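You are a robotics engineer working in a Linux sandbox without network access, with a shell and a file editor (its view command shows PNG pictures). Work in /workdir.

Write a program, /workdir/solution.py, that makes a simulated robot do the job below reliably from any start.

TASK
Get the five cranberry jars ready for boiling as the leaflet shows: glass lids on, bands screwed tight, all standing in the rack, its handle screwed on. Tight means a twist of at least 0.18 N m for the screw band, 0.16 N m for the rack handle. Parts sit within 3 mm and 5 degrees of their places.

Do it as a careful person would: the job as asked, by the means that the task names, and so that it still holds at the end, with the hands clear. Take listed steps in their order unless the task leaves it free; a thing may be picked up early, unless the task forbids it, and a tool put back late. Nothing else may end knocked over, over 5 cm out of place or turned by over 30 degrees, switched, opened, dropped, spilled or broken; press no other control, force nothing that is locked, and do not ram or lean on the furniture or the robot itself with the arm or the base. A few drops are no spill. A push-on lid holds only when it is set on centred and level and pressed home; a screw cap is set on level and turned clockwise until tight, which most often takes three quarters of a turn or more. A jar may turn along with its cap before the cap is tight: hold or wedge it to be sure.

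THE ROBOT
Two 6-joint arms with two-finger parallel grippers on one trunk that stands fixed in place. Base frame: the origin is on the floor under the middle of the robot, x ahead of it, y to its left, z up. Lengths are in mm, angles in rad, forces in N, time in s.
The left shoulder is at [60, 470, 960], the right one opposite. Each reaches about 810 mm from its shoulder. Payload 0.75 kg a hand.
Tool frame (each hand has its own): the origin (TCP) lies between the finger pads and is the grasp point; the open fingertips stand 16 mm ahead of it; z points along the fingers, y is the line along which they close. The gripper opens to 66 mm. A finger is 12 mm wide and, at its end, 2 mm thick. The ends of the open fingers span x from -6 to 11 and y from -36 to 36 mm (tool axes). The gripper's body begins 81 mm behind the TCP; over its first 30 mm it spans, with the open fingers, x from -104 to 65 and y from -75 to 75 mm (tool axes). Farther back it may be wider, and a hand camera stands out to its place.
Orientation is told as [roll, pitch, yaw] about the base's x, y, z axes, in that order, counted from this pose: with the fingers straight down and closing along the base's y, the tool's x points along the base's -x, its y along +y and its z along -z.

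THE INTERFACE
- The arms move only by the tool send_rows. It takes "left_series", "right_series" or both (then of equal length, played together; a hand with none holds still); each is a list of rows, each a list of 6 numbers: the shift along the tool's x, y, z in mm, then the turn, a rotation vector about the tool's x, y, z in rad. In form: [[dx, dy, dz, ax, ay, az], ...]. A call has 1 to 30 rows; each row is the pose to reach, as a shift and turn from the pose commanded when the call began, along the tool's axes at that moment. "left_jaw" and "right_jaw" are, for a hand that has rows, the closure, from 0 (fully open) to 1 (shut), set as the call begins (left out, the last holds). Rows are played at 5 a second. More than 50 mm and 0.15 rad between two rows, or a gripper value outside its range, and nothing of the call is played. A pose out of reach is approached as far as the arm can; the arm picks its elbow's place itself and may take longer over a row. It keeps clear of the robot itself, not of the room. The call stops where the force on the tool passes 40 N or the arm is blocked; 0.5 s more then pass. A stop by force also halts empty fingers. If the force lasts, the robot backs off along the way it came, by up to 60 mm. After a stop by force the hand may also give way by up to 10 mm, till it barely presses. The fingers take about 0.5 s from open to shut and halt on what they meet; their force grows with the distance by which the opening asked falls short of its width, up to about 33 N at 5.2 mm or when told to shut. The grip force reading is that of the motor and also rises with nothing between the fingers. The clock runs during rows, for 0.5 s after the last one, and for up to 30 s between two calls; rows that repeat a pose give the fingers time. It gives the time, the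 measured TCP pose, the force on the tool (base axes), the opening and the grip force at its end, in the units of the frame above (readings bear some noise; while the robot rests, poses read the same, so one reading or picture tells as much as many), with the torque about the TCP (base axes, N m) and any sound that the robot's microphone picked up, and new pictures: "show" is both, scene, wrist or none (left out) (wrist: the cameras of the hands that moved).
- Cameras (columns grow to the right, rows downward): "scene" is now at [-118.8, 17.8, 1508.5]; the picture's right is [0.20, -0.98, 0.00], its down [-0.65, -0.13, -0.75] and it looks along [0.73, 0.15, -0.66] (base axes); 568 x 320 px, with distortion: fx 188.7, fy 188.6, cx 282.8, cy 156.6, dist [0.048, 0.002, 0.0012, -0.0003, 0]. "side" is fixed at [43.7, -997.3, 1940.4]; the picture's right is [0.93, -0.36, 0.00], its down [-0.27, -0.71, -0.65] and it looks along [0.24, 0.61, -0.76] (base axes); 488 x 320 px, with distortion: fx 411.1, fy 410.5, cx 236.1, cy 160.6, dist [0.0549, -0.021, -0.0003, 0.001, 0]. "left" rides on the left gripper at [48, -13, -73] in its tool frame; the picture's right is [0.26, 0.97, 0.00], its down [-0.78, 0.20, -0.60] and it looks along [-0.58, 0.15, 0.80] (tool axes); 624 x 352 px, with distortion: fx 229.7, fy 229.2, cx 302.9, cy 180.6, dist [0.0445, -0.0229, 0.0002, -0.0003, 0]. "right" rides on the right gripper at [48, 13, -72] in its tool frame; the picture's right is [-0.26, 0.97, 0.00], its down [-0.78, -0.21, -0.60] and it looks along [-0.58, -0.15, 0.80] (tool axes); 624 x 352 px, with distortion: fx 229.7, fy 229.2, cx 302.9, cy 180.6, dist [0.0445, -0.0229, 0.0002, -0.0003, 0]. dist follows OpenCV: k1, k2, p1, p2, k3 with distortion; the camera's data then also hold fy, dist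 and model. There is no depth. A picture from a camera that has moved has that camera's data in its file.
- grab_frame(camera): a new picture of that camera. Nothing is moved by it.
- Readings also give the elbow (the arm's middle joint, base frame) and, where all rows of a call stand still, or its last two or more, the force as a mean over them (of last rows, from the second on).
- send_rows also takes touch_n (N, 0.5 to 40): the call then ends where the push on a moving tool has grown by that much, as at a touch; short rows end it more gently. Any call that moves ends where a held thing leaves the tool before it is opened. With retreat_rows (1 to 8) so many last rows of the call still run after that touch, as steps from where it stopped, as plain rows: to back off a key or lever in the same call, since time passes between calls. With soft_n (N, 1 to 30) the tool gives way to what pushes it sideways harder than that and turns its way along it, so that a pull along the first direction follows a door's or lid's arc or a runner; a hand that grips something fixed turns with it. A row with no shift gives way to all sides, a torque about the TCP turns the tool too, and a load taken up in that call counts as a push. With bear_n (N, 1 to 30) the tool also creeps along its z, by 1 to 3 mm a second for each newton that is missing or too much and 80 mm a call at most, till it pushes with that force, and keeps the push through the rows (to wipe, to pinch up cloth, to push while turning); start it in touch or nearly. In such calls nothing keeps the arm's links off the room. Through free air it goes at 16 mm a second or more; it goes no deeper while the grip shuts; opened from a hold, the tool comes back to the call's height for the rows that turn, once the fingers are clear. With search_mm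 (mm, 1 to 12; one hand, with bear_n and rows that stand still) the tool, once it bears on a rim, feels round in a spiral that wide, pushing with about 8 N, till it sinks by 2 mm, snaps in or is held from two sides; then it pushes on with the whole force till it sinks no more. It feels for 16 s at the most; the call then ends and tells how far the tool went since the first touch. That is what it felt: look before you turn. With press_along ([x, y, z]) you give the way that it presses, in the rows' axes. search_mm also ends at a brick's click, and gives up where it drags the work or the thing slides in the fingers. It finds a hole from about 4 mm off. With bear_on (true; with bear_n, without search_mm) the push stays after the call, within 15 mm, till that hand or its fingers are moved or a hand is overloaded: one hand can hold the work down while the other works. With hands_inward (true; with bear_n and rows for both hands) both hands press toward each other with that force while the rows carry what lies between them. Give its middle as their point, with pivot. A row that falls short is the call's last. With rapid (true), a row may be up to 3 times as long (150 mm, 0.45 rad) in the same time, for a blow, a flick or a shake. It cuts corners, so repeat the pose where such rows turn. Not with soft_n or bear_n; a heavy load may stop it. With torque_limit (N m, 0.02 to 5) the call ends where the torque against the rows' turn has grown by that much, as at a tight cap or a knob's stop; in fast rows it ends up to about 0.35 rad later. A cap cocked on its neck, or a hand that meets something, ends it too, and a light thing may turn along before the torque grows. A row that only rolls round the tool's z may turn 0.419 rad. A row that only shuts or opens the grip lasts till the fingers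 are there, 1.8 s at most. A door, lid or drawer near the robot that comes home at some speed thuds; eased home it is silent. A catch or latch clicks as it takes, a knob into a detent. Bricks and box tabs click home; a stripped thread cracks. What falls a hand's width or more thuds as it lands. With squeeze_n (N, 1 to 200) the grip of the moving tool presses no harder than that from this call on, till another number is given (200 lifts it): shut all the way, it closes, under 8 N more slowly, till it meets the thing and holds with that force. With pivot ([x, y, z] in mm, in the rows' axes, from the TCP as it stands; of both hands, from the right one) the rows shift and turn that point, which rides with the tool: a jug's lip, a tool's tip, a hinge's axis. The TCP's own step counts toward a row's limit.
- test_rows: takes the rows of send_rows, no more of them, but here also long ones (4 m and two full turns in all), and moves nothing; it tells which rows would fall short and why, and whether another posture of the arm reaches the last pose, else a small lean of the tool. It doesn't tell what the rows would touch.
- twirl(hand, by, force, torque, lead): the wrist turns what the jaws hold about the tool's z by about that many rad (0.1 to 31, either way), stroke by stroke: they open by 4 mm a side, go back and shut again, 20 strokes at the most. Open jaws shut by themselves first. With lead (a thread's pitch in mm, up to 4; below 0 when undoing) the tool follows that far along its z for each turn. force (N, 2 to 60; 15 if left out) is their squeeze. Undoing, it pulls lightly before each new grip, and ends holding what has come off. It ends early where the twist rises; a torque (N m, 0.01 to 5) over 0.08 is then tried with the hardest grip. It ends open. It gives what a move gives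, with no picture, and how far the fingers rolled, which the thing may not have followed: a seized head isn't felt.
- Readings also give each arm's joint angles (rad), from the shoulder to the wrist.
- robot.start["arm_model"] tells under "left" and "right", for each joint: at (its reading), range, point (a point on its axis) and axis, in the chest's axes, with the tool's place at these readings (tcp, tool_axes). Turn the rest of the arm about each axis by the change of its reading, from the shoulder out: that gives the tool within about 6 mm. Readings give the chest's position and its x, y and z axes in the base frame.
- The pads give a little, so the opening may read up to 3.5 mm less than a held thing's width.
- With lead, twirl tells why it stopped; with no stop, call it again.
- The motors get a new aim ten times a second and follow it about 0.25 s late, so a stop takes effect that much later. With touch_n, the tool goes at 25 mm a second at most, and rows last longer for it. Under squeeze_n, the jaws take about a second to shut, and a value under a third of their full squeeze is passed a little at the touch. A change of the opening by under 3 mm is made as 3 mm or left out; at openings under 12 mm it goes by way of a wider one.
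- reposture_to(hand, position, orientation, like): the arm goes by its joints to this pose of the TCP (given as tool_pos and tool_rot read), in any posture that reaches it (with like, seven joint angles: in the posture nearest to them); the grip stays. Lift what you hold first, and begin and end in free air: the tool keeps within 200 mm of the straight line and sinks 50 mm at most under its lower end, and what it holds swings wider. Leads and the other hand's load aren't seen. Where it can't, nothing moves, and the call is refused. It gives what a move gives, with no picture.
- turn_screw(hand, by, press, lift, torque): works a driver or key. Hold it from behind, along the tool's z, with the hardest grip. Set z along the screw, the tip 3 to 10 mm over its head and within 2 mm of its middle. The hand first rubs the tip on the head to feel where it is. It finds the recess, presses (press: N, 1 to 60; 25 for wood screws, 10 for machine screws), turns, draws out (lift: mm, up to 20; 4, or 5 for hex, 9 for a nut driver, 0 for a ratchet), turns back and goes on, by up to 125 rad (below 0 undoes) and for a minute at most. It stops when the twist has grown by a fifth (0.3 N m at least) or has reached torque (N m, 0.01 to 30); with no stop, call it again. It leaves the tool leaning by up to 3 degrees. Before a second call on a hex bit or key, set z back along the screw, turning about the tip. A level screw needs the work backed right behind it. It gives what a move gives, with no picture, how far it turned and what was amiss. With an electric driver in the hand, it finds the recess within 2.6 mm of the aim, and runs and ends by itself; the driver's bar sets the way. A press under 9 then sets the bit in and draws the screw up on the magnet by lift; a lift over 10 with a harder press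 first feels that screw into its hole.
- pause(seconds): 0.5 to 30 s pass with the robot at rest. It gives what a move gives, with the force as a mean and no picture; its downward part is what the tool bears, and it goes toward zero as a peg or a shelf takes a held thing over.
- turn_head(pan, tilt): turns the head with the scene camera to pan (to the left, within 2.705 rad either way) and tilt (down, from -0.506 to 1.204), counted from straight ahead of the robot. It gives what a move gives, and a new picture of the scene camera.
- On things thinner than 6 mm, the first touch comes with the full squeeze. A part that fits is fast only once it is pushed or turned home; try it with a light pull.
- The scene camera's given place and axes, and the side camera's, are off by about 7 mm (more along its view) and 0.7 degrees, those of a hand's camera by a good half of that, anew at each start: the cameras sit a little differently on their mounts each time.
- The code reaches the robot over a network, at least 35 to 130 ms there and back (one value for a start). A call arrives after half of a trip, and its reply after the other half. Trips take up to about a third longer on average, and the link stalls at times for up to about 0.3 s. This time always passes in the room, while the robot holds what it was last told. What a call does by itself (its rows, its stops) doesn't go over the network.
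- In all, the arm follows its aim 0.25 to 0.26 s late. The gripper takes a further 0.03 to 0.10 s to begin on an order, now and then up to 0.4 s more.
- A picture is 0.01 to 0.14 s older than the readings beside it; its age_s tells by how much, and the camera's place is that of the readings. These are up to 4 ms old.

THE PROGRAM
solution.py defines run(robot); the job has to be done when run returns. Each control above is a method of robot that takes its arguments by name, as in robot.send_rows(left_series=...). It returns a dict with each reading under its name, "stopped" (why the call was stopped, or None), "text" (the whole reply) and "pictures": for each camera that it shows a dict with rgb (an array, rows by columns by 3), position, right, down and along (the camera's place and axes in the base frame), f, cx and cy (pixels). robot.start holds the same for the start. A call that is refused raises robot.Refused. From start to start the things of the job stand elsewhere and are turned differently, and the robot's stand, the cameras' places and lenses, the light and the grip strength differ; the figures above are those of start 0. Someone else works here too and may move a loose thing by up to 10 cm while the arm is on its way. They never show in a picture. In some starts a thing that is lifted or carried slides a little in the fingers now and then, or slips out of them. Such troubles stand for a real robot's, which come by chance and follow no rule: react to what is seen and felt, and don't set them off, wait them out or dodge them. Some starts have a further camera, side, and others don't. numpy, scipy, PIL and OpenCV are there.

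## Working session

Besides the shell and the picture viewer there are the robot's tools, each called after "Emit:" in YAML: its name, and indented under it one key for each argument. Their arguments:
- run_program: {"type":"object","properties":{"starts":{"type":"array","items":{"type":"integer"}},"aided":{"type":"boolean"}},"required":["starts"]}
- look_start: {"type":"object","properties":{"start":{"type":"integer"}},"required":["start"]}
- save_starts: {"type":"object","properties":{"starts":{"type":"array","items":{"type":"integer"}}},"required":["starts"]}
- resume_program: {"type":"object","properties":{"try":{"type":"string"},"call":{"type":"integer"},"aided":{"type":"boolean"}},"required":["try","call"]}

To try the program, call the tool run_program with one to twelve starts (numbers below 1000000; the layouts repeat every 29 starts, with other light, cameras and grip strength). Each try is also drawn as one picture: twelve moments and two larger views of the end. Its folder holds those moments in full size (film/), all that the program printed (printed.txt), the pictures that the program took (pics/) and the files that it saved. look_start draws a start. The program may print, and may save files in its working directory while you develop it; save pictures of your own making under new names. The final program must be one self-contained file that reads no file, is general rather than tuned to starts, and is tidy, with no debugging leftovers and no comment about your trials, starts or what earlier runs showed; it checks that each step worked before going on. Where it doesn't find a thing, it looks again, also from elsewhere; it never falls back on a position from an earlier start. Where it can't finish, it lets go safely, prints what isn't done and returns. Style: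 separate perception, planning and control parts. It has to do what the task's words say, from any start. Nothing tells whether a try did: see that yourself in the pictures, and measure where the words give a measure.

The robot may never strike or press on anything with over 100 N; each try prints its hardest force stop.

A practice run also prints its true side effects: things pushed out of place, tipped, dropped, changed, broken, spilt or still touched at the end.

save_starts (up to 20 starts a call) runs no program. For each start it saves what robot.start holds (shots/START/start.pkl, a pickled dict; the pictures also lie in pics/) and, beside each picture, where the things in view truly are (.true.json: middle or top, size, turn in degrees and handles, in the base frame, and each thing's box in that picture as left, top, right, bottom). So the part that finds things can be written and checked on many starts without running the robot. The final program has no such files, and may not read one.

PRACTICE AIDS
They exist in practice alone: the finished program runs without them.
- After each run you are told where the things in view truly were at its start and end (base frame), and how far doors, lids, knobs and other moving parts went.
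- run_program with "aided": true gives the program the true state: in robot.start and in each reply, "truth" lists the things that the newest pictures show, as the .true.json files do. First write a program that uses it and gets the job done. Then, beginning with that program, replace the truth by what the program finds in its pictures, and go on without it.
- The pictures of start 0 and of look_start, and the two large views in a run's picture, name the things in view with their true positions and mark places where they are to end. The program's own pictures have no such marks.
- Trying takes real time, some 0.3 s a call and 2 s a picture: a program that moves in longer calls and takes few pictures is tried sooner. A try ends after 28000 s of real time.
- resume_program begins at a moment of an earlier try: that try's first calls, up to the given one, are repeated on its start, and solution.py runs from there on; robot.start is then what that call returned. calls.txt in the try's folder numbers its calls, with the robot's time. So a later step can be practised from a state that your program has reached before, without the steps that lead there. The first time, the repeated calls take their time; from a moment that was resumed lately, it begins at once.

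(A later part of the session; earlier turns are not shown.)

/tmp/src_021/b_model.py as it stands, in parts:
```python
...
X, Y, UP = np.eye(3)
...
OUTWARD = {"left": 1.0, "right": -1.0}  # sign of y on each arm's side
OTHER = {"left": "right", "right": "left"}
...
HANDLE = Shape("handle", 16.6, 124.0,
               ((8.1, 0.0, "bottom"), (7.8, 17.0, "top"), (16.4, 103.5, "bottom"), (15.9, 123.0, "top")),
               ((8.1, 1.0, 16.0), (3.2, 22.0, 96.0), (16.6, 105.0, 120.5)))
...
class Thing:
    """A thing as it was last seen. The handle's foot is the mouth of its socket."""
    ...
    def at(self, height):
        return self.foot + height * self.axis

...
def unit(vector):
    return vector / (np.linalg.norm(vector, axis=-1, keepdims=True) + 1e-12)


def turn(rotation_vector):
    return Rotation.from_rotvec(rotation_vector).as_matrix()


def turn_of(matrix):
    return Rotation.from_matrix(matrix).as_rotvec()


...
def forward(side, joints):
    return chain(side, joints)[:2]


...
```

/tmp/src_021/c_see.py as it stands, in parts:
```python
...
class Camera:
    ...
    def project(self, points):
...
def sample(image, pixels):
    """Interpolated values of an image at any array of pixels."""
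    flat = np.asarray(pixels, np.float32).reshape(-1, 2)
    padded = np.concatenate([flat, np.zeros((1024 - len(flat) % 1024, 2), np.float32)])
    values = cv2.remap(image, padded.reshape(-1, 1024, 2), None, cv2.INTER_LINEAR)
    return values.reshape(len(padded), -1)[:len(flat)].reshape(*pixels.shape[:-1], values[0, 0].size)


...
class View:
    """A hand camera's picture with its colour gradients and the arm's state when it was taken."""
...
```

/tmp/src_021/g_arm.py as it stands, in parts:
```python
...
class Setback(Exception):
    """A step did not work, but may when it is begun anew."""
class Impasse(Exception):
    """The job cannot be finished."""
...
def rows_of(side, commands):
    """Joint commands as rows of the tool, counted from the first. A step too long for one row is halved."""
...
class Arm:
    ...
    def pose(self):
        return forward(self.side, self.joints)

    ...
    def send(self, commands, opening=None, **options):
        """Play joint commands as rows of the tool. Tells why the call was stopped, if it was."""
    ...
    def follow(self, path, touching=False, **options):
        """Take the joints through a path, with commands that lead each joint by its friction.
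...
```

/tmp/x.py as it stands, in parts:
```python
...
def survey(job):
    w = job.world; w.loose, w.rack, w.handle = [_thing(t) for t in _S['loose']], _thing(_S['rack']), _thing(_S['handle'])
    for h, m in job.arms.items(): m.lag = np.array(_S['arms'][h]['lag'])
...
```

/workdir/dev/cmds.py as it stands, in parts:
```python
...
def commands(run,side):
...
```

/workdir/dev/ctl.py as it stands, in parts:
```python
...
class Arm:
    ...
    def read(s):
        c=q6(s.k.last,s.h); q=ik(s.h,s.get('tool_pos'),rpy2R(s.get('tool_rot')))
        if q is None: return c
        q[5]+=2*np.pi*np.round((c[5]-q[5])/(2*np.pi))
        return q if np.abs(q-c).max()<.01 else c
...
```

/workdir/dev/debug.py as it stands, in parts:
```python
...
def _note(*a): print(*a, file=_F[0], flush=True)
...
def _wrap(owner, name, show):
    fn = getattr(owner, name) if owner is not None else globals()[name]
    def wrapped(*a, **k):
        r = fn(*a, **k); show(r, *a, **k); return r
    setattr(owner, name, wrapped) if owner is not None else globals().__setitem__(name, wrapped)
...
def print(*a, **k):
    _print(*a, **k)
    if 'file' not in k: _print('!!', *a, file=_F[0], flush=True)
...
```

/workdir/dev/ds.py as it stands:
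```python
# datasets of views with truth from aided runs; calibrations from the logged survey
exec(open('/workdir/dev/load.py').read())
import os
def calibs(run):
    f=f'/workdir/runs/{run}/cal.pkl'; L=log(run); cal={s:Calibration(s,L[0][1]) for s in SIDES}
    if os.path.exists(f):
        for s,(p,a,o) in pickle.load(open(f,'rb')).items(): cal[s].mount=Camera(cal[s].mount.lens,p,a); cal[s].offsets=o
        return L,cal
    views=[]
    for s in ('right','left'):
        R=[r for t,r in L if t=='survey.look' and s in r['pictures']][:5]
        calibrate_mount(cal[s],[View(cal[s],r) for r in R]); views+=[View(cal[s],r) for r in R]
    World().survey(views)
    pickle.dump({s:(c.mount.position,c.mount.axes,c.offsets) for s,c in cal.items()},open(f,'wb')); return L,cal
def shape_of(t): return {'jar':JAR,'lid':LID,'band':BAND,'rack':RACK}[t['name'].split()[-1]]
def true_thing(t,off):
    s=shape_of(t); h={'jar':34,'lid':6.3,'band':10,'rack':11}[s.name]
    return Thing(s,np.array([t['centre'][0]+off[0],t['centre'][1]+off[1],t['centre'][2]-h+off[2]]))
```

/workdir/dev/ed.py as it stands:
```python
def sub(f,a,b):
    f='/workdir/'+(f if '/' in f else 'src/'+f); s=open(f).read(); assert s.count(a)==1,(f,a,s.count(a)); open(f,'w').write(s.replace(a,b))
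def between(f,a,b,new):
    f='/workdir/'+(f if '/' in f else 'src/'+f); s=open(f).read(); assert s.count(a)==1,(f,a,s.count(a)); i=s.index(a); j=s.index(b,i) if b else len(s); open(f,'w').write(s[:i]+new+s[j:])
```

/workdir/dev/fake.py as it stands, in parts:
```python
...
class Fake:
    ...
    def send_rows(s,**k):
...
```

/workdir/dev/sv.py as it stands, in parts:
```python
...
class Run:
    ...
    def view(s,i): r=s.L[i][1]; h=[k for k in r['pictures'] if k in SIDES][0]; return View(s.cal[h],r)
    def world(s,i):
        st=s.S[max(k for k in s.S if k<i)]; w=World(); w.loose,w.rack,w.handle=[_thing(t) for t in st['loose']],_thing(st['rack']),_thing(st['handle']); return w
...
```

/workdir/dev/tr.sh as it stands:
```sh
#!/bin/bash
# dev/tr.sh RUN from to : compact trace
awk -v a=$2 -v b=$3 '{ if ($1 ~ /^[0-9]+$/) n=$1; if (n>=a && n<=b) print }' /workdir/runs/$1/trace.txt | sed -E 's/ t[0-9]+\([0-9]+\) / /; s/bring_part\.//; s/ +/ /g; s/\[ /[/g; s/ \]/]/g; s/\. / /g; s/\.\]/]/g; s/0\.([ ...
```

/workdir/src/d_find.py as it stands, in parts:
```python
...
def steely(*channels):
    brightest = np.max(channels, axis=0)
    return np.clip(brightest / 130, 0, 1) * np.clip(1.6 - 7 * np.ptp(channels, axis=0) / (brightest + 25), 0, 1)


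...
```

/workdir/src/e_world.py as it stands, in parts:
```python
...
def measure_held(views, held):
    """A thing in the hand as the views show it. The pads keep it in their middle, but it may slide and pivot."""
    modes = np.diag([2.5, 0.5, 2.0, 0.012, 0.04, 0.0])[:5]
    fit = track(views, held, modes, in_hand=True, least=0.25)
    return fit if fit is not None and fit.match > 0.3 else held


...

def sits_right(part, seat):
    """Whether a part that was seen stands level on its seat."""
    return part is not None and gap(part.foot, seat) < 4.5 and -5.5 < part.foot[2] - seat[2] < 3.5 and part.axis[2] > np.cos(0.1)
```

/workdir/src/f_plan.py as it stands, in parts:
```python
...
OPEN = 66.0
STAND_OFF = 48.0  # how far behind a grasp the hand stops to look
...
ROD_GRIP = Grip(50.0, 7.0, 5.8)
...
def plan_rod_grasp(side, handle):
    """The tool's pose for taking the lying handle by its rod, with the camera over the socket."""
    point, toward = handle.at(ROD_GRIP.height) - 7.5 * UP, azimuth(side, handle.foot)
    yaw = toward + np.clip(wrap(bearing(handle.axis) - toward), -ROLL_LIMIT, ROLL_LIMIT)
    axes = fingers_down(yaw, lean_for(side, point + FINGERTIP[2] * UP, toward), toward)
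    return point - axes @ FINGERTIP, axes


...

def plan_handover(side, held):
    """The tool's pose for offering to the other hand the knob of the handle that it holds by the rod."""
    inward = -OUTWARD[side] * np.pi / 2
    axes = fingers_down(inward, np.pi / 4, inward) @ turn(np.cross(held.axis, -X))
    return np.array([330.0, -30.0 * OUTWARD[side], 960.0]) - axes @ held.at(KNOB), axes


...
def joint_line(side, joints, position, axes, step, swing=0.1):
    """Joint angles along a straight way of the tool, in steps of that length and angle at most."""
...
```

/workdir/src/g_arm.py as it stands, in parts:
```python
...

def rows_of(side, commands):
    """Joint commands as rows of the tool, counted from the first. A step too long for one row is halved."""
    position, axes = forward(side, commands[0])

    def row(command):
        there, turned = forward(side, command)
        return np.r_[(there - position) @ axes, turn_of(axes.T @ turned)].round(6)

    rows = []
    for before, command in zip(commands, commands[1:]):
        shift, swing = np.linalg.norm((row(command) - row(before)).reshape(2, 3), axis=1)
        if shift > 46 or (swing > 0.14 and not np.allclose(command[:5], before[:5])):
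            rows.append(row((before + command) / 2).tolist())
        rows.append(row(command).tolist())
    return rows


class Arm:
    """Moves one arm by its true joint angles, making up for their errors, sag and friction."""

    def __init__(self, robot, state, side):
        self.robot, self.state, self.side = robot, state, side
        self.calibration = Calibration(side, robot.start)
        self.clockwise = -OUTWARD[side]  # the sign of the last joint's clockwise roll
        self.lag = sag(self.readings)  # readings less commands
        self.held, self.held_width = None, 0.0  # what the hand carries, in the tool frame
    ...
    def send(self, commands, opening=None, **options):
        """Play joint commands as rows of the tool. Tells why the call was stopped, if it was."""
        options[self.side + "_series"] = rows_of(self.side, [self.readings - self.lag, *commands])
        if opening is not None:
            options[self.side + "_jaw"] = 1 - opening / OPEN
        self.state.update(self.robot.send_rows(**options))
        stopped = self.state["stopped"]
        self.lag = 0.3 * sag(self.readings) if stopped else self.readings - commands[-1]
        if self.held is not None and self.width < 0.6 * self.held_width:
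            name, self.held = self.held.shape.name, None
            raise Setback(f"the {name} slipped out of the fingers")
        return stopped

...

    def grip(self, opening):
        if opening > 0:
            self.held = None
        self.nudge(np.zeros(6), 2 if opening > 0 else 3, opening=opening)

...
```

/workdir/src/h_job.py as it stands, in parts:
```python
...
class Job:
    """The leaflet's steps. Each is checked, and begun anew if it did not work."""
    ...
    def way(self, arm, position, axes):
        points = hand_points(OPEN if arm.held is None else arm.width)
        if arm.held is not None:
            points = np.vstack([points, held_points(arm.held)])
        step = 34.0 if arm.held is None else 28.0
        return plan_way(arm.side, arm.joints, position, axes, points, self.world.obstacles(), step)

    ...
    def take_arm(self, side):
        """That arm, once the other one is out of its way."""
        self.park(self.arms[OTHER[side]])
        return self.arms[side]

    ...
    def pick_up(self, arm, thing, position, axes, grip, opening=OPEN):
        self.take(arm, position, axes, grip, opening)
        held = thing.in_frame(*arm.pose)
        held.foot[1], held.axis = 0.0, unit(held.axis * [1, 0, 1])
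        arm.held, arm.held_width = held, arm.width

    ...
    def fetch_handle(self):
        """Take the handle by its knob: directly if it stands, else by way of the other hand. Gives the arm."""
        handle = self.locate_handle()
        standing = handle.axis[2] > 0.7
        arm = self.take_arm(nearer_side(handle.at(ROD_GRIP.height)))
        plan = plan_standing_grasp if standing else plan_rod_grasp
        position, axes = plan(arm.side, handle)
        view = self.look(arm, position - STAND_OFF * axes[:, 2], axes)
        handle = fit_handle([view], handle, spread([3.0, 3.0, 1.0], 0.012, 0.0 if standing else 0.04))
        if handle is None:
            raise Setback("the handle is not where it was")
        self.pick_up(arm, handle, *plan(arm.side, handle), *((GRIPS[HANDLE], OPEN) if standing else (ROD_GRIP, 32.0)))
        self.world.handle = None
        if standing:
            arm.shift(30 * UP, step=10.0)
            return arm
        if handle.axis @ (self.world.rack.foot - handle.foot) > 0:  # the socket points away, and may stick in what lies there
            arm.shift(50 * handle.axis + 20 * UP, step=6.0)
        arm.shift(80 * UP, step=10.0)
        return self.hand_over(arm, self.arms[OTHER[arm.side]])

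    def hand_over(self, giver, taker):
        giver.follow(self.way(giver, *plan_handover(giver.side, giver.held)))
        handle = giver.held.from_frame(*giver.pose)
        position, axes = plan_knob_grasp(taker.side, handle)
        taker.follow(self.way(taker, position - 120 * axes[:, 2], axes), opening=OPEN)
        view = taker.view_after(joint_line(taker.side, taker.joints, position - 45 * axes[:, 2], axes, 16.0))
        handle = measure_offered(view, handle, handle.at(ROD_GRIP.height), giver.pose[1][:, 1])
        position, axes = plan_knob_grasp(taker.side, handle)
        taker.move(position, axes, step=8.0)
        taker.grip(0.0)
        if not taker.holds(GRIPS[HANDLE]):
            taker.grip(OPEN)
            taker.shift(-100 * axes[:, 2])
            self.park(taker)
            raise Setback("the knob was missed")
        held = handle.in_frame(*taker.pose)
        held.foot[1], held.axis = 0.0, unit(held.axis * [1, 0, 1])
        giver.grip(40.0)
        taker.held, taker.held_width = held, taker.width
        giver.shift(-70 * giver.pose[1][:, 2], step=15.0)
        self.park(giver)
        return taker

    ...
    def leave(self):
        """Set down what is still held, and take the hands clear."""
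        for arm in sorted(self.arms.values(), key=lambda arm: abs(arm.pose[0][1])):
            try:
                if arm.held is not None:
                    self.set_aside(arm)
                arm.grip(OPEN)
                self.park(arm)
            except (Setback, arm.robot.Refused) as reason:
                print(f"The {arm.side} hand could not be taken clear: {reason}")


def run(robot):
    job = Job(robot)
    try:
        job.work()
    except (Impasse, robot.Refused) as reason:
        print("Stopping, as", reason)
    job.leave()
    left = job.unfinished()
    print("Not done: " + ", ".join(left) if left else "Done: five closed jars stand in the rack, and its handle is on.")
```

View /workdir/view/a.png

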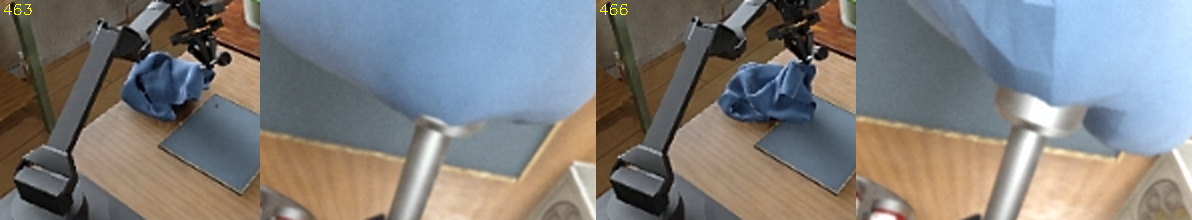

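```bash
cd /workdir; sed -n '/^class View/,/^def track/p' src/c_see.py; cat dev/sv.py; sed -n 1,41p src/b_model.py
```

```text
class View:
    """A hand camera's picture with its colour gradients and the arm's state when it was taken."""

    def __init__(self, calibration, reply, held=None):
        side = calibration.side
        self.calibration, self.held = calibration, held
        self.joints, self.opening = read_joints(reply, side), reply[side + "_grip_width"]
        self.colour = cv2.GaussianBlur(reply["pictures"][side]["rgb"].astype(np.float32), (0, 0), 0.8)
        noise = 2 * np.sqrt(cv2.GaussianBlur(self.colour.mean(2), (0, 0), 6) + 4)[..., None]
        self.gx = cv2.Sobel(self.colour, -1, 1, 0, scale=1 / 8) / noise
        self.gy = cv2.Sobel(self.colour, -1, 0, 1, scale=1 / 8) / noise
        xx, yy, xy = ((a * b).sum(2) for a, b in ((self.gx,) * 2, (self.gy,) * 2, (self.gx, self.gy)))
        self.strength = np.sqrt(xx + yy)
        self.grain = {0: np.dstack([xx - yy, 2 * xy]) / (xx + yy + 0.35 ** 2)[..., None]}
        self.free = self.unmasked()

    @property
    def camera(self):
        return self.calibration.camera(self.joints)

    @property
    def tool(self):
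        return forward(self.calibration.side, self.joints + self.calibration.offsets)

    def unmasked(self):
        """The pixels that the fingers leave free."""
        free = np.zeros(self.strength.shape, np.uint8)
        free[3:-3, 3:-3] = 1
        for _, inner, outer in finger_lines(self.opening):
            (a, b), (c, d) = (self.calibration.mount.project(line) for line in (inner, outer))
            b, d = a + 4 * (b - a), c + 6 * (d - c)
            finger = [np.array([c, a, b, [d[0], b[1]], d]).astype(np.int32)]
            cv2.fillPoly(free, finger, 0)
            cv2.polylines(free, finger, True, 0, 7)
        return free

    def near(self, points):
        """Which points are close enough to be made out well."""
        return np.linalg.norm(points - self.camera.position, axis=-1) < 440

    def in_picture(self, points, camera):
        """Which points are in the picture and not behind the fingers."""
        ahead = unit(points - camera.position) @ camera.axes[:, 2] > 0.5
        return ahead & (sample(self.free, camera.project(points))[:, 0] > 0)

    def shows(self, points, blocks=()):
        """Which points are in the picture, and hidden neither by the hand and its load nor by `blocks`."""
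        camera = self.camera
        seen = self.in_picture(points, camera)
        for thing in list(blocks) + ([] if self.held is None else [self.held.from_frame(*self.tool)]):
            seen[seen] = ~hidden_by(thing, points[seen], camera.position)
        return seen

    def agreement(self, pixels, normals, blur=0):
        """From -1 to 1: how far the picture has an edge with that normal at each pixel."""
        if blur not in self.grain:
            self.grain[blur] = cv2.GaussianBlur(self.grain[0], (0, 0), blur)
        grain, (nx, ny) = sample(self.grain[blur], pixels), np.moveaxis(normals, -1, 0)
        return grain[..., 0] * (nx * nx - ny * ny) + grain[..., 1] * 2 * nx * ny

    def nearest_edges(self, pixels, normals, reach):
        """For each pixel the way along its normal to the best edge nearby, and that edge's weight."""
        steps = np.arange(-reach - 0.5, reach + 0.6, 0.5)
        probes = pixels[:, None] + steps[:, None] * normals[:, None]
        gx, gy = sample(self.gx, probes), sample(self.gy, probes)
        nx, ny = normals.T[:, :, None, None]
        across = np.linalg.norm(gx * nx + gy * ny, axis=-1)
        along = np.linalg.norm(gx * ny - gy * nx, axis=-1)[:, 1:-1]
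        before, here, after = across[:, :-2], across[:, 1:-1], across[:, 2:]
        peaks = (here >= before) & (here > after) & (here > 1.5 * along)
        weights = peaks * here ** 2 / (here ** 2 + 0.3 ** 2)
        ways = steps[1:-1] + peaks * 0.25 * (before - after) / np.minimum(before - 2 * here + after, -1e-6)
        best = np.arange(len(pixels)), np.argmax(weights * np.sqrt(here) * np.exp(-(ways / reach) ** 2), 1)
        return ways[best], weights[best]

    def edge_rays(self):
        """Rays through the edge pixels, rays one pixel farther along each edge, and weights."""
        angle = 0.5 * np.arctan2(self.grain[0][..., 1], self.grain[0][..., 0])
        slopes = [(500 * np.minimum(self.strength, 30) * part(angle)).astype(np.int16) for part in (np.cos, np.sin)]
        rows, columns = np.nonzero(cv2.Canny(*slopes, 80, 120, L2gradient=True) * self.free)
        pixels, angle = np.c_[columns, rows].astype(float), angle[rows, columns]
        onward = pixels + np.c_[-np.sin(angle), np.cos(angle)]
        weights = np.linalg.norm(self.grain[0][rows, columns], axis=1)
        return self.camera.rays(pixels), self.camera.rays(onward), weights


def hidden_by(thing, points, eye):
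    """Which points an upright thing hides from the eye."""
    sight = eye - points
    low, high = (np.clip((thing.foot[2] + z - points[:, 2]) / sight[:, 2], 0, 1) for z in (0, thing.shape.height))
    closest = ((thing.foot - points) * sight) @ FLAT / (sight ** 2 @ FLAT + 1e-9)
    passing = (points + np.clip(closest, low, high)[:, None] * sight - thing.foot) * FLAT
    return (np.linalg.norm(passing, axis=1) < thing.shape.radius + 1.5) & (high > low)


def unhidden(piece, blocks, eye):
    points, directions = piece
    seen = ~np.any([hidden_by(thing, points, eye) for thing in blocks] + [np.zeros(len(points), bool)], axis=0)
    return points[seen], directions[seen]


def line_points(a, b, spacing):
    count = int(np.linalg.norm(b - a) / spacing) + 2
    return np.linspace(a, b, count), np.tile(unit(b - a), (count, 1))


def outline(thing, eye, spacing=3.5):
    """Points on the edges that a thing shows to the eye, and the edges' directions there."""
    offset = eye - thing.foot
    aside = offset - thing.axis * (offset @ thing.axis)
    front, distance = unit(aside), np.linalg.norm(aside) + 1e-9
    flank = np.cross(thing.axis, front)
    pieces = []
    for radius, height, part in thing.shape.rings:
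        if part in ("top", "bottom"):
            part = "all" if (offset @ thing.axis > height) == (part == "top") else "facing"
        angle = np.linspace(-np.pi, np.pi, int(2 * np.pi * radius / spacing), endpoint=False)[:, None]
        low, high = {"all": (-1, 1), "near": (0, 1), "far": (-1, 0), "facing": (radius / distance, 1)}[part]
        angle = angle[(np.cos(angle[:, 0]) >= low) & (np.cos(angle[:, 0]) <= high)]
        pieces.append((thing.at(height) + radius * (np.cos(angle) * front + np.sin(angle) * flank),
                       np.cos(angle) * flank - np.sin(angle) * front))
    for radius, low, high in thing.shape.walls:
        if distance > 1.3 * radius:
            slant = distance / np.linalg.norm(eye - thing.at(low))
            for angle in np.arccos(radius / distance) * np.array([-1, 1]):
                out = radius * (np.cos(angle) * front + np.sin(angle) * flank)
                pieces.append(line_points(thing.at(low) + out, thing.at(high) + out, spacing / slant))
    if thing.shape is RACK:
        pieces = [unhidden(piece, thing.jars(), eye) for piece in pieces]
        pieces += [unhidden(outline(thing.part(well), eye, spacing), thing.jars(but=well), eye) for well in range(5)]
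    return tuple(np.vstack(part) for part in zip(*pieces))


class Sighting:
    """The edge points that one view should show, and how they move there with a rigid motion."""

    def __init__(self, view, camera, points, directions, share=1.0):
        self.view, self.camera, self.points, self.share = view, camera, points, share
        tangents = unit(camera.project(points + 0.2 * directions) - camera.project(points))
        self.normals = np.c_[tangents[:, 1], -tangents[:, 0]]

    def pixels(self, motion, centre):
        return self.camera.project((self.points - centre) @ turn(motion[3:]).T + centre + motion[:3])

    def linearised(self, motion, centre, modes):
        pixels = self.pixels(motion, centre)
        return pixels, np.stack([self.pixels(motion + 0.01 * mode, centre) - pixels for mode in modes], -1) / 0.01


def search(sightings, centre, modes, blurs, tries):
    """The best weights of the modes for laying the outline on the edges, by random search."""
    random = np.random.default_rng(0)
    models = [sighting.linearised(np.zeros(6), centre, modes) for sighting in sightings]
    trials = random.normal(size=(tries, len(modes)))
    trials[0] = 0
    for blur in np.repeat(blurs, 2):
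        scores = sum(sighting.view.agreement(pixels + np.moveaxis(slopes @ trials.T, -1, 0), sighting.normals, blur).sum(1)
                     for sighting, (pixels, slopes) in zip(sightings, models))
        best = trials[np.argsort(-scores * np.exp(-0.01 * (trials ** 2).sum(1)))[:tries // 20]]
        a, b, c = best[random.integers(len(best), size=(3, tries))]
        trials = a + 0.6 * (b - c) * random.random((tries, 1)) + 0.03 * blur * random.normal(size=a.shape)
        trials[:len(best)] = best
    return trials[0]


def align(sightings, centre, modes, blurs=(), tries=300):
    """The motion (shift, and turn about the centre) that lays outlines on the pictures' edges.

    Each row of `modes` is one standard deviation of that motion. Also gives the share of the
    outline that then lies on an edge.
    """
    weights = search(sightings, centre, modes, blurs, tries) if len(blurs) else np.zeros(len(modes))
    for reach in (3, 2, 1.5):
        rows = []
        for sighting in sightings:
            pixels, slopes = sighting.linearised(weights @ modes, centre, modes)
            rows.append((np.einsum("pc,pck->pk", sighting.normals, slopes),
                         *sighting.view.nearest_edges(pixels, sighting.normals, reach)))
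        slopes, ways, trust = (np.concatenate(part) for part in zip(*rows))
        step = np.zeros(len(modes))
        for scale in (reach, reach / 2, 0.8):
            pull = slopes.T * trust / (1 + ((ways - slopes @ step) / scale) ** 2) ** 2 / 1.5 ** 2
            step = np.linalg.solve(pull @ slopes + np.eye(len(modes)), pull @ ways - weights)
        weights = weights + step
    return weights @ modes, float(np.mean(trust * (np.abs(ways - slopes @ step) < 0.8)))


def spread(shift, tilt=0.0, yaw=0.0):
    """Modes of motion along and about the frame's axes."""
    sizes = np.r_[shift, tilt, tilt, yaw]
    return np.diag(sizes)[sizes > 0]


def sightings_of(views, thing, blocks=(), in_hand=False):
    """What each view should show of a thing. With `in_hand` it is given in the tool frame."""
    sightings = []
    for view in views:
        camera = view.calibration.mount if in_hand else view.camera
        points, directions = outline(thing, camera.position)
        seen = view.in_picture(points, camera) if in_hand else view.shows(points, blocks)
        if seen.sum() > 5:
            sightings.append(Sighting(view, camera, points[seen], directions[seen], seen.mean()))
    return sightings


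def track(views, thing, modes, blurs=(3, 1.5), blocks=(), in_hand=False, least=0.3):
"""helpers: states of a run"""
exec(open('/workdir/dev/ds.py').read())
SH={s.name:s for s in (JAR,LID,BAND,RACK,HANDLE)}
def _thing(p): return None if p is None else Thing(SH[p[0]],np.array(p[1]),np.array(p[2]),p[3],tuple(p[4]))
class Run:
    def __init__(s,run):
        s.name=run; s.L=log(run); s.S=pickle.load(open(f'/workdir/runs/{run}/states.pkl','rb')); last=s.S[max(s.S)]; s.cal={}
        for h,a in last['arms'].items():
            c=Calibration.__new__(Calibration); c.side,c.offsets,c.mount=h,np.array(a['o']),Camera(tuple(np.array(x) for x in a['lens']),np.array(a['p']),np.array(a['R'])); s.cal[h]=c
    def view(s,i): r=s.L[i][1]; h=[k for k in r['pictures'] if k in SIDES][0]; return View(s.cal[h],r)
    def world(s,i):
        st=s.S[max(k for k in s.S if k<i)]; w=World(); w.loose,w.rack,w.handle=[_thing(t) for t in st['loose']],_thing(st['rack']),_thing(st['handle']); return w
def sheet(ims,c=2,out='/workdir/view/a.png'):
    while len(ims)%c: ims.append(ims[0]*0)
    cv2.imwrite(out,np.vstack([np.hstack(ims[i:i+c]) for i in range(0,len(ims),c)]))
# ======================================================================================
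# Model: the robot and the things
# ======================================================================================

X, Y, UP = np.eye(3)
FLAT = np.array([1.0, 1.0, 0.0])
SIDES = ("left", "right")
OUTWARD = {"left": 1.0, "right": -1.0}  # sign of y on each arm's side
OTHER = {"left": "right", "right": "left"}
SHOULDER = {side: np.array([60.0, 470.0 * OUTWARD[side], 960.0]) for side in SIDES}
UPPER_ARM = np.array([60.0, 0.0, 300.0])
FOREARM, HAND = 300.0, 200.0
FINGERTIP = np.array([3.8, 0.0, 15.2])  # midway between the fingertips, in the tool frame

TABLE, TRAY = 745.0, 751.0  # heights of the table top and of the trays' floors
WORKSPACE = (np.array([175.0, -480.0]), np.array([680.0, 640.0]))

# A round thing: its size, the circles that show as edges (radius, height over the foot, which
# part of the circle shows) and the walls that show as silhouettes (radius, from, to).
Shape = namedtuple("Shape", "name radius height rings walls")
JAR = Shape("jar", 27.0, 68.0,
            ((24.4, 68.0, "far"), (21.3, 68.0, "near"), (24.4, 54.2, "all"), (27.0, 45.5, "facing"),
             (26.3, 2.0, "facing")),
            ((27.0, 4.0, 45.0),))
LID = Shape("lid", 24.7, 12.8, ((24.5, 12.8, "all"),), ())
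BAND = Shape("band", 28.3, 19.5, ((28.3, 19.5, "all"), (18.5, 19.4, "all"), (28.1, 0.0, "facing")),
             ((28.2, 2.0, 18.0),))
WELL = Shape("well", 30.3, 21.0, ((30.3, 20.7, "all"), (28.0, 4.5, "far"), (30.0, 3.5, "facing")), ())
RACK = Shape("rack", 104.0, 21.0, ((104.0, 3.5, "all"), (11.0, 3.5, "facing")), ())
HANDLE = Shape("handle", 16.6, 124.0,
               ((8.1, 0.0, "bottom"), (7.8, 17.0, "top"), (16.4, 103.5, "bottom"), (15.9, 123.0, "top")),
               ((8.1, 1.0, 16.0), (3.2, 22.0, 96.0), (16.6, 105.0, 120.5)))
KNOB = 112.0  # from the mouth of the handle's socket to the middle of its knob
WELL_CIRCLE = 71.5  # distance of the wells from the rack's stud

# What is uppermost in a well at each stage of the work, and its foot's height over the rack's.
EMPTY, FILLED, COVERED, BANDED, TIGHT = range(5)
STAGES = ((WELL, 0.0), (JAR, 4.0), (LID, 66.0), (BAND, 66.0), (BAND, 61.0))


@dataclass(eq=False)
```

```bash
cd /workdir; cat > dev/t80.py <<'E'
import sys
exec(open('/workdir/dev/sv.py').read())
base=Run('021_start87')
ims=[]
for run in sys.argv[1:]:
    L=log(run)
    for i,e in enumerate(L):
        r=e[1]
        if 'left' not in r.get('pictures',{}) or r['left_grip_width']>10 or i==0: continue
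        v=View(base.cal['left'],r)
        held=Thing(HANDLE,np.array([54.1,0,7.8]),-X)
        h2=measure_held([v],held)
        cam=v.calibration.mount
        out=[]
        for rad,z in ((8.1,2),(8.1,4),(8.1,8),(8.1,12),(3.2,30)):
            pts=np.array([h2.at(z)+rad*(np.sin(a)*Y-np.cos(a)*UP) for a in np.linspace(-.9,.9,9)])
            c=sample(v.colour,cam.project(pts)); m=c.mean(0)
            out.append('%5.2f/%.2f'%((m[2]-m[0])/m.sum()*3, steely(*c.T).mean()))
        print(run,i,h2.foot.round(1),round(h2.match,2),cam.project(h2.foot[None]).round(),*out)
E
python3 dev/t80.py 023_start87 024_start87 025_start87 026_start87
```

```text
023_start87 7 [54.1  0.   7.8] 0.0 [[357.  13.]]  0.40/0.07  0.36/0.10  0.30/0.14 -0.32/0.10 -0.28/0.20
023_start87 9 [54.1  0.   7.8] 0.0 [[357.  13.]]  0.50/0.00  0.51/0.00  0.56/0.00  0.58/0.00 -0.15/0.62
023_start87 10 [54.1  0.   7.8] 0.0 [[357.  13.]]  0.51/0.00  0.52/0.00  0.60/0.00  0.56/0.01 -0.15/0.58
023_start87 14 [54.1  0.   7.8] 0.0 [[357.  13.]]  0.50/0.00  0.51/0.00  0.58/0.00  0.51/0.00 -0.15/0.62
023_start87 16 [54.1  0.   7.8] 0.0 [[357.  13.]]  0.46/0.00  0.45/0.00  0.45/0.00  0.42/0.00 -0.03/0.98
023_start87 17 [54.1  0.   7.8] 0.0 [[357.  13.]]  0.45/0.00  0.45/0.00  0.45/0.00  0.42/0.00 -0.03/0.98
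023_start87 21 [54.1  0.   7.8] 0.0 [[357.  13.]]  0.43/0.00  0.43/0.00  0.44/0.00  0.39/0.02 -0.03/0.97
023_start87 23 [54.1  0.   7.8] 0.0 [[357.  13.]]  0.42/0.00  0.43/0.00  0.44/0.00  0.14/0.56 -0.03/0.91
023_start87 24 [54.1  0.   7.8] 0.0 [[357.  13.]]  0.43/0.00  0.43/0.00  0.43/0.00  0.01/0.92 -0.03/0.92
024_start87 9 [54.1  0.   7.8] 0.0 [[357.  13.]]  0.44/0.00  0.45/0.00  0.45/0.00  0.42/0.00 -0.04/0.90
024_start87 10 [54.1  0.   7.8] 0.0 [[357.  13.]]  0.44/0.00  0.45/0.00  0.45/0.00  0.40/0.00 -0.03/0.89
024_start87 11 [54.1  0.   7.8] 0.0 [[357.  13.]]  0.44/0.00  0.45/0.00  0.45/0.00  0.27/0.27 -0.03/0.94
024_start87 12 [54.1  0.   7.8] 0.0 [[357.  13.]]  0.44/0.00  0.45/0.00  0.45/0.00  0.18/0.50 -0.03/0.91
024_start87 13 [54.1  0.   7.8] 0.0 [[357.  13.]]  0.44/0.00  0.45/0.00  0.45/0.00  0.08/0.82 -0.04/0.92
024_start87 14 [54.1  0.   7.8] 0.0 [[357.  13.]]  0.44/0.00  0.45/0.00  0.45/0.00 -0.01/0.97 -0.03/0.93
024_start87 16 [54.1  0.   7.8] 0.0 [[357.  13.]]  0.44/0.00  0.44/0.00  0.14/0.48 -0.02/0.96 -0.04/0.85
025_start87 9 [54.1  0.   7.8] 0.0 [[357.  13.]]  0.43/0.00  0.44/0.00  0.43/0.00  0.42/0.00 -0.02/0.97
025_start87 11 [54.1  0.   7.8] 0.0 [[357.  13.]]  0.44/0.00  0.44/0.00  0.43/0.00  0.14/0.69 -0.03/0.93
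025_start87 13 [54.1  0.   7.8] 0.0 [[357.  13.]]  0.44/0.00  0.44/0.00  0.29/0.19 -0.02/0.99 -0.03/0.95
025_start87 15 [54.1  0.   7.8] 0.0 [[357.  13.]]  0.44/0.00  0.43/0.00  0.17/0.57 -0.01/0.99 -0.03/0.95
025_start87 17 [55.5  0.5 -0. ] 0.31 [[366.   9.]]  0.43/0.00  0.42/0.00  0.27/0.23 -0.03/0.97 -0.04/0.92
025_start87 19 [55.5  0.6  0.2] 0.31 [[366.   9.]]  0.43/0.00  0.42/0.00  0.22/0.44 -0.04/0.94 -0.04/0.91
025_start87 21 [54.1  0.   7.8] 0.0 [[357.  13.]]  0.44/0.00  0.43/0.00  0.02/0.92 -0.01/0.99 -0.02/0.96
025_start87 23 [54.1  0.   7.8] 0.0 [[357.  13.]]  0.43/0.00  0.31/0.16 -0.01/0.99 -0.01/0.99 -0.02/0.95
026_start87 10 [54.1  0.   7.8] 0.0 [[357.  13.]]  0.44/0.00  0.44/0.00  0.45/0.00  0.44/0.00 -0.04/0.89
026_start87 12 [54.9  0.2 -2.7] 0.31 [[366.  11.]]  0.42/0.00  0.42/0.00  0.41/0.00  0.17/0.52 -0.05/0.90
```

```bash
cd /workdir; cp -r src /tmp/src_026; cat > /tmp/e.py <<'E'
exec(open('/workdir/dev/ed.py').read())
between('g_arm.py','def rows_of(','class Arm:','''def rows_of(side, commands, pace):
    """Joint commands as rows of the tool, counted from the first. A step too long for one row is divided."""
    position, axes = forward(side, commands[0])

    def row(command):
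        there, turned = forward(side, command)
        return np.r_[(there - position) @ axes, turn_of(axes.T @ turned)].round(6)

    rows = []
    for before, command in zip(commands, commands[1:]):
        shift, swing = np.linalg.norm((row(command) - row(before)).reshape(2, 3), axis=1)
        length = max(shift / 46, 0 if np.allclose(command[:5], before[:5]) else swing / 0.14)
        rows += [row(step).tolist() for step in np.linspace(before, command, int(length / pace) + 2)[1:]]
    return rows


''')
sub('g_arm.py','''rows_of(self.side, [self.readings - self.lag, *commands])''','''rows_of(self.side, [self.readings - self.lag, *commands], 3 if "rapid" in options else 1)''')
sub('g_arm.py','''        self.state.update(self.robot.send_rows(**options))
''','''        try:
            self.state.update(self.robot.send_rows(**options))
        except self.robot.Refused as reason:
            raise Setback(f"a move was refused ({reason})") from None
''')
sub('g_arm.py','''    def grip(self, opening):''','''    def flick(self, way):
        """Jerk the hand along a way and ease it back, three times."""
        position, axes = self.pose
        change = joint_line(self.side, self.joints, position + way, axes, 50.0)[-1] - self.joints
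        self.send(self.readings - self.lag + np.outer((1, 1, 0.6, 0.2, 0, 0) * 3, change), rapid=True)

    def grip(self, opening):''')
sub('f_plan.py','''def plan_handover(''','''def plan_dangling(side, held, handle):
    """The tool's pose for holding the handle up over the place where it lay, with its outer end downward."""
    axes = turn(-0.9 * OUTWARD[side] * X) @ plan_rod_grasp(side, handle)[1]
    return handle.foot - 40 * X + 150 * UP - axes @ held.foot, axes


def plan_handover(''')
sub('e_world.py','''def sits_right(''','''def socket_is_bare(view):
    """Whether the socket of the handle, which is held by its rod, shows the same tint as that rod."""
    held, camera = view.held, view.calibration.mount

    def tint(radius, heights):
        points = np.array([held.at(height) + radius * unit(aside * Y - UP) for height in heights for aside in (-0.6, 0, 0.6)])
        colours = sample(view.colour, camera.project(points))
        return np.median(colours / (colours.mean(1, keepdims=True) + 5), axis=0)

    return np.linalg.norm(tint(8.0, range(2, 7)) - tint(3.0, range(24, 34, 2))) < 0.18


def sits_right(''')
between('h_job.py','''        if handle.axis @ (self.world.rack.foot''','''    def hand_over(''','''        if not socket_is_bare(self.look(arm, arm.pose[0] + 80 * UP, arm.pose[1])):
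            self.free_socket(arm, handle)
        return self.hand_over(arm, self.arms[OTHER[arm.side]])

    def free_socket(self, arm, handle):
        """Shake off a cloth in which the socket sticks, over the place where both lay. The last of it is hard to see."""
        bare = 0
        for _ in range(25):
            bare = bare + 1 if socket_is_bare(self.look(arm, *plan_dangling(arm.side, arm.held, handle))) else 0
            if bare == 4:
                return
            arm.flick(90 * UP)

''')
sub('h_job.py','''            except (Setback, arm.robot.Refused) as reason:''','''            except Setback as reason:''')
sub('h_job.py','''    except (Impasse, robot.Refused) as reason:''','''    except Impasse as reason:''')
E
python3 /tmp/e.py; cat > /tmp/x1.py <<'E'

_wrap(None, 'socket_is_bare', lambda r, v: _note('    bare', r))
_look = Job.look
def work(job):
    job.survey()
    r = job.arms['left'].robot.r
    arm = job.take_arm('left')
    handle = Thing(HANDLE, np.array([640.6, 545.1, 763.5]), unit(np.array([-.303, -.953, 0.02])))
    position, axes = plan_rod_grasp('left', handle)
    r.turn_head(pan=0.65, tilt=0.75)
    arm.follow(job.way(arm, position - STAND_OFF * axes[:, 2], axes), opening=OPEN)
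    job.pick_up(arm, handle, *plan_rod_grasp('left', handle), ROD_GRIP, 32.0)
    job.world.handle = None
    def look(job, *a):
        v = _look(job, *a); r.grab_frame(camera='scene'); return v
    Job.look = look
    if not socket_is_bare(job.look(arm, arm.pose[0] + 80 * UP, arm.pose[1])):
        job.free_socket(arm, handle)
    socket_is_bare(job.look(arm, position + 80 * UP - 80 * Y, axes))
    socket_is_bare(job.look(arm, *plan_handover(arm.side, arm.held)))
    raise Impasse('end of test')
Job.work = work
Job.leave = lambda job: None
E
cat /tmp/res87.py /tmp/x1.py > /tmp/x.py; dev/build.sh d /tmp/x.py; cat >> dev/t80.py <<'E'
        v.held=held; print('   bare',socket_is_bare(v))
E
python3 dev/t80.py 023_start87 025_start87 | grep -c "bare False"; python3 dev/t80.py 023_start87 025_start87 | grep -B1 "bare True"; timeout 300 python3 dev/fake.py 0 2>&1 | tail -5
```

```text
1911 solution.py
17
0 bbbbbjjjjjlllllr Done: five closed jars stand in the rack, and its handle is on.
   sim 814 s, calls 416, pics 82, cpu 6.4 bend (np.float64(0.56), 97) min clr (12, 0.0) max lean 0.5
```

Emit:
resume_program:
  try: "021_start87"
  call: 401

```text
start 87: the program ran to its end; ended at 822 s after 46 calls; force stops 0; side effects: pj handle is still touched; picture: runs/027_start87/film.png
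truly, at the start (base frame, mm): preserving rack middle [563.0, 93.0, 756.0], turned -86.0 degrees; cranberry jar middle [623.0, 375.0, 785.0], turned -90.0 degrees; glass sealing lid middle [623.0, -89.0, 757.0], turned -90.0 degrees; cranberry jar middle [623.0, 289.0, 785.0], turned -90.0 degrees; glass sealing lid middle [623.0, -175.0, 757.0], turned -90.0 degrees; cranberry jar middle [535.0, 461.0, 785.0], turned -90.0 degrees; glass sealing lid middle [623.0, -261.0, 757.0], turned -90.0 degrees; cranberry jar middle [535.0, 375.0, 785.0], turned -90.0 degrees; glass sealing lid middle [547.0, -131.0, 757.0], turned -156.0 degrees; cranberry jar middle [535.0, 289.0, 785.0], turned -90.0 degrees; glass sealing lid middle [517.0, -243.0, 757.0], turned 75.0 degrees; screw band middle [435.0, 423.0, 761.0], turned 34.0 degrees; screw band middle [447.0, 289.0, 761.0], turned -90.0 degrees; screw band middle [447.0, -89.0, 761.0], turned -90.0 degrees; screw band middle [447.0, -175.0, 761.0], turned -90.0 degrees; screw band middle [447.0, -261.0, 761.0], turned -90.0 degrees
truly, at the end (base frame, mm): preserving rack middle [314.0, 10.0, 756.0], turned -85.0 degrees; cranberry jar middle [385.0, 14.0, 783.0], turned -167.0 degrees; glass sealing lid middle [252.0, 47.0, 817.0], turned 121.0 degrees; cranberry jar middle [341.0, -56.0, 783.0], turned 99.0 degrees; glass sealing lid middle [384.0, 14.0, 817.0], turned -145.0 degrees; cranberry jar middle [330.0, 78.0, 783.0], turned 95.0 degrees; glass sealing lid middle [329.0, 77.0, 817.0], turned 163.0 degrees; cranberry jar middle [252.0, 48.0, 783.0], turned 130.0 degrees; glass sealing lid middle [259.0, -39.0, 817.0], turned -146.0 degrees; cranberry jar middle [260.0, -38.0, 783.0], turned -141.0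 degrees; glass sealing lid middle [341.0, -56.0, 817.0], turned -40.0 degrees; screw band middle [385.0, 14.0, 816.0], turned -123.0 degrees; screw band middle [330.0, 78.0, 816.0], turned -3.0 degrees; screw band middle [260.0, -38.0, 816.0], turned 176.0 degrees; screw band middle [341.0, -56.0, 816.0], turned 47.0 degrees; screw band middle [252.0, 48.0, 816.0], turned 110.0 degrees
Stopping, as end of test
Not done: 1 handle to screw on
```

```bash
cd /workdir; sh dev/tr.sh 027_start87 0 60 | cut -c1-150 | tail -44; python3 - <<'E'
import glob,cv2,numpy as np
T=[]
for f in sorted(glob.glob('/workdir/runs/027_start87/pics/*_scene.png'))[1:]:
    n=int(f[-13:-10]); a=cv2.imread(f); l=cv2.imread(f.replace('%d_scene'%n,'%d_left'%(n-1)))
    if l is None: continue
    a=cv2.resize(a[100:210,200:330],(195,165),interpolation=cv2.INTER_CUBIC); l=cv2.resize(l[:138,230:440],(251,165),interpolation=cv2.INTER_CUBIC)
    t=np.hstack([a,l]); cv2.putText(t,f[-13:-10],(2,14),0,.5,(0,255,255),1); T.append(t)
while len(T)%3: T.append(T[0]*0)
cv2.imwrite('/workdir/view/a.png',np.vstack([np.hstack(T[i:i+3]) for i in range(0,len(T),3)]))
E
```

```text
 lower off [1.5 -0.2 1.7]
6 l pick_up.take.lower [626.6 497.3 758.3] z(.002 -.003) F [1 -0 1] Tz .01 w 31.7 
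 lower off [1.1 -0.1 1.3]
7 l pick_up.take.grip [624.9 497.5 756.5] z(-.006 -.005) F [-7 -1 2] Tz .03 w 5.0 
8 l look.look [626.2 498.4 836.6] z(-.008 -.002) F [1 0 -5] Tz .02 w 5.0 PIC 
 bare False
9 l free_socket.look.look [585.2 511.5 944.3] z(.003 -.778) F [-8 -4 -2] Tz .05 w 5.0 PIC 
 bare False
10 l free_socket.flick [587.4 511.9 947] z(.010 -.781) F [2 1 0] Tz -.02 w 5.0 
11 l free_socket.look.look [584.9 511 944] z(.003 -.782) F [11 4 -2] Tz -.01 w 5.0 PIC 
 bare False
12 l free_socket.flick [586.3 510.8 952.8] z(.009 -.782) F [6 2 -1] Tz 0.0 w 4.6 
13 l free_socket.look.look [585.8 510.8 948.1] z(.001 -.783) F [-2 -0 0] Tz -.01 w 4.6 PIC 
 bare False
14 l free_socket.flick [585.9 509.7 946.3] z(.000 -.784) F [2 1 1] Tz -.03 w 4.6 
15 l free_socket.look.look [585.7 509.5 946.2] z(.000 -.784) F [8 3 -2] Tz .06 w 4.6 PIC 
 bare False
16 l free_socket.flick [585.7 509.1 950.7] z(.008 -.781) F [7 3 -0] Tz .01 w 4.6 
17 l free_socket.look.look [585.4 509.1 946.8] z(.001 -.783) F [-7 -3 -2] Tz .06 w 4.6 PIC 
 bare False
18 l free_socket.flick [587.9 509.7 951.4] z(.007 -.782) F [2 0 -0] Tz -.02 w 4.6 
19 l free_socket.look.look [585.9 509.7 947.2] z(-.000 -.782) F [9 5 -1] Tz .02 w 4.6 PIC 
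 bare True
20 l free_socket.flick [585.5 509.1 960.5] z(.014 -.777) F [1 1 1] Tz -.02 w 4.6 
21 l free_socket.look.look [585.6 508.9 946] z(.003 -.783) F [2 -0 0] Tz .02 w 4.6 PIC 
 bare False
22 l free_socket.flick [584.5 508.6 944.1] z(-.004 -.785) F [3 0 0] Tz -.03 w 4.3 
23 l free_socket.look.look [584.2 508.8 944] z(-.006 -.784) F [-7 -4 -2] Tz .06 w 4.3 PIC 
 bare True
24 l free_socket.flick [586.6 509.5 946.6] z(-.003 -.785) F [3 1 0] Tz -.02 w 4.3 
25 l free_socket.look.look [585.9 509.8 945.2] z(-.003 -.783) F [10 3 -1] Tz -.03 w 4.3 PIC 
 bare True
26 l free_socket.flick [585 509.2 955.5] z(.006 -.779) F [5 1 -1] Tz -.04 w 3.6 
27 l free_socket.look.look [584.6 509.2 947] z(-.002 -.783) F [-1 -1 1] Tz -.04 w 3.6 PIC 
 bare True
28 l free_socket.flick [586.5 510.5 948.1] z(-.004 -.782) F [0 -0 0] Tz 0.0 w 3.6 
29 l free_socket.look.look [586.6 510.4 946.3] z(.002 -.783) F [11 4 -1] Tz -.03 w 3.6 PIC 
 bare True
30 l look.look [624.4 413.1 837.2] z(-.003 -.014) F [-10 1 -1] Tz -.01 w 3.6 PIC 
 bare True
31 l look.look [330 9 909.9] z(-.003 -.692) F [0 0 1] Tz -.11 w 3.6 PIC 
 bare True
!! Stopping, as end of test
!! Not done: 1 handle to screw on
```

View /workdir/view/a.png

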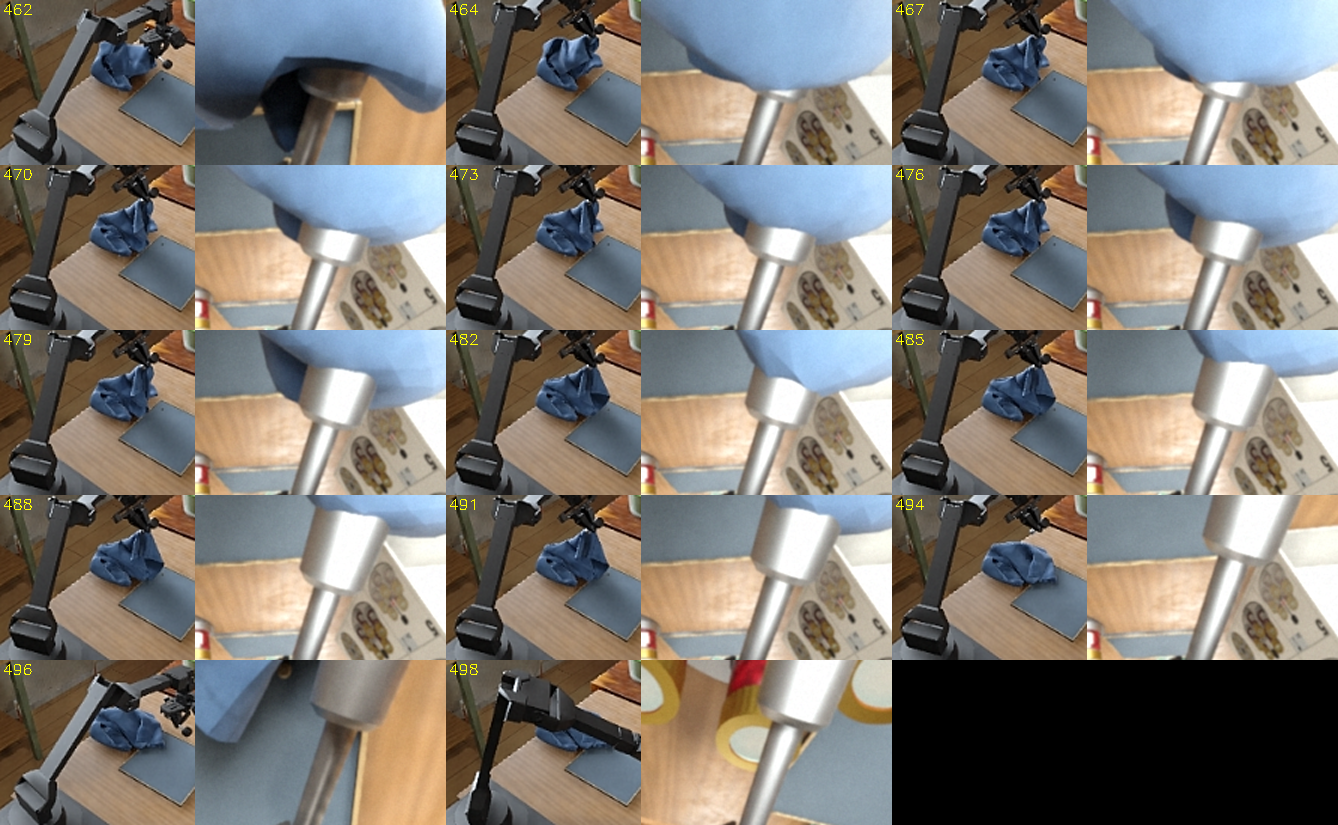

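```bash
cd /workdir; cat > /tmp/e.py <<'E'
exec(open('/workdir/dev/ed.py').read())
sub('h_job.py','''            if bare == 4:
                return
            arm.flick(90 * UP)
''','''            if bare == 6:
                return
            arm.flick(95 * arm.pose[1] @ arm.held.axis)
''')
sub('f_plan.py','''turn(-0.9 * OUTWARD[side] * X)''','''turn(-1.05 * OUTWARD[side] * X)''')
sub('f_plan.py','''handle.foot - 40 * X + 150 * UP - axes''','''handle.foot + [-40.0, 25.0 * OUTWARD[side], 150.0] - axes''')
E
python3 /tmp/e.py; cat >> dev/debug.py <<'E'
_wrap(None, 'socket_is_bare', lambda r, v: _note('    bare', r))
E
cat > /tmp/x1.py <<'E'

_n = [0]; _fh = Job.free_hands
def fh(job):
    _n[0] += 1
    if _n[0] > 3: raise Impasse('end of test')
    _fh(job)
Job.free_hands = fh
E
cat /tmp/res87.py /tmp/x1.py > /tmp/x.py; dev/build.sh d /tmp/x.py
```

```text
1896 solution.py
```

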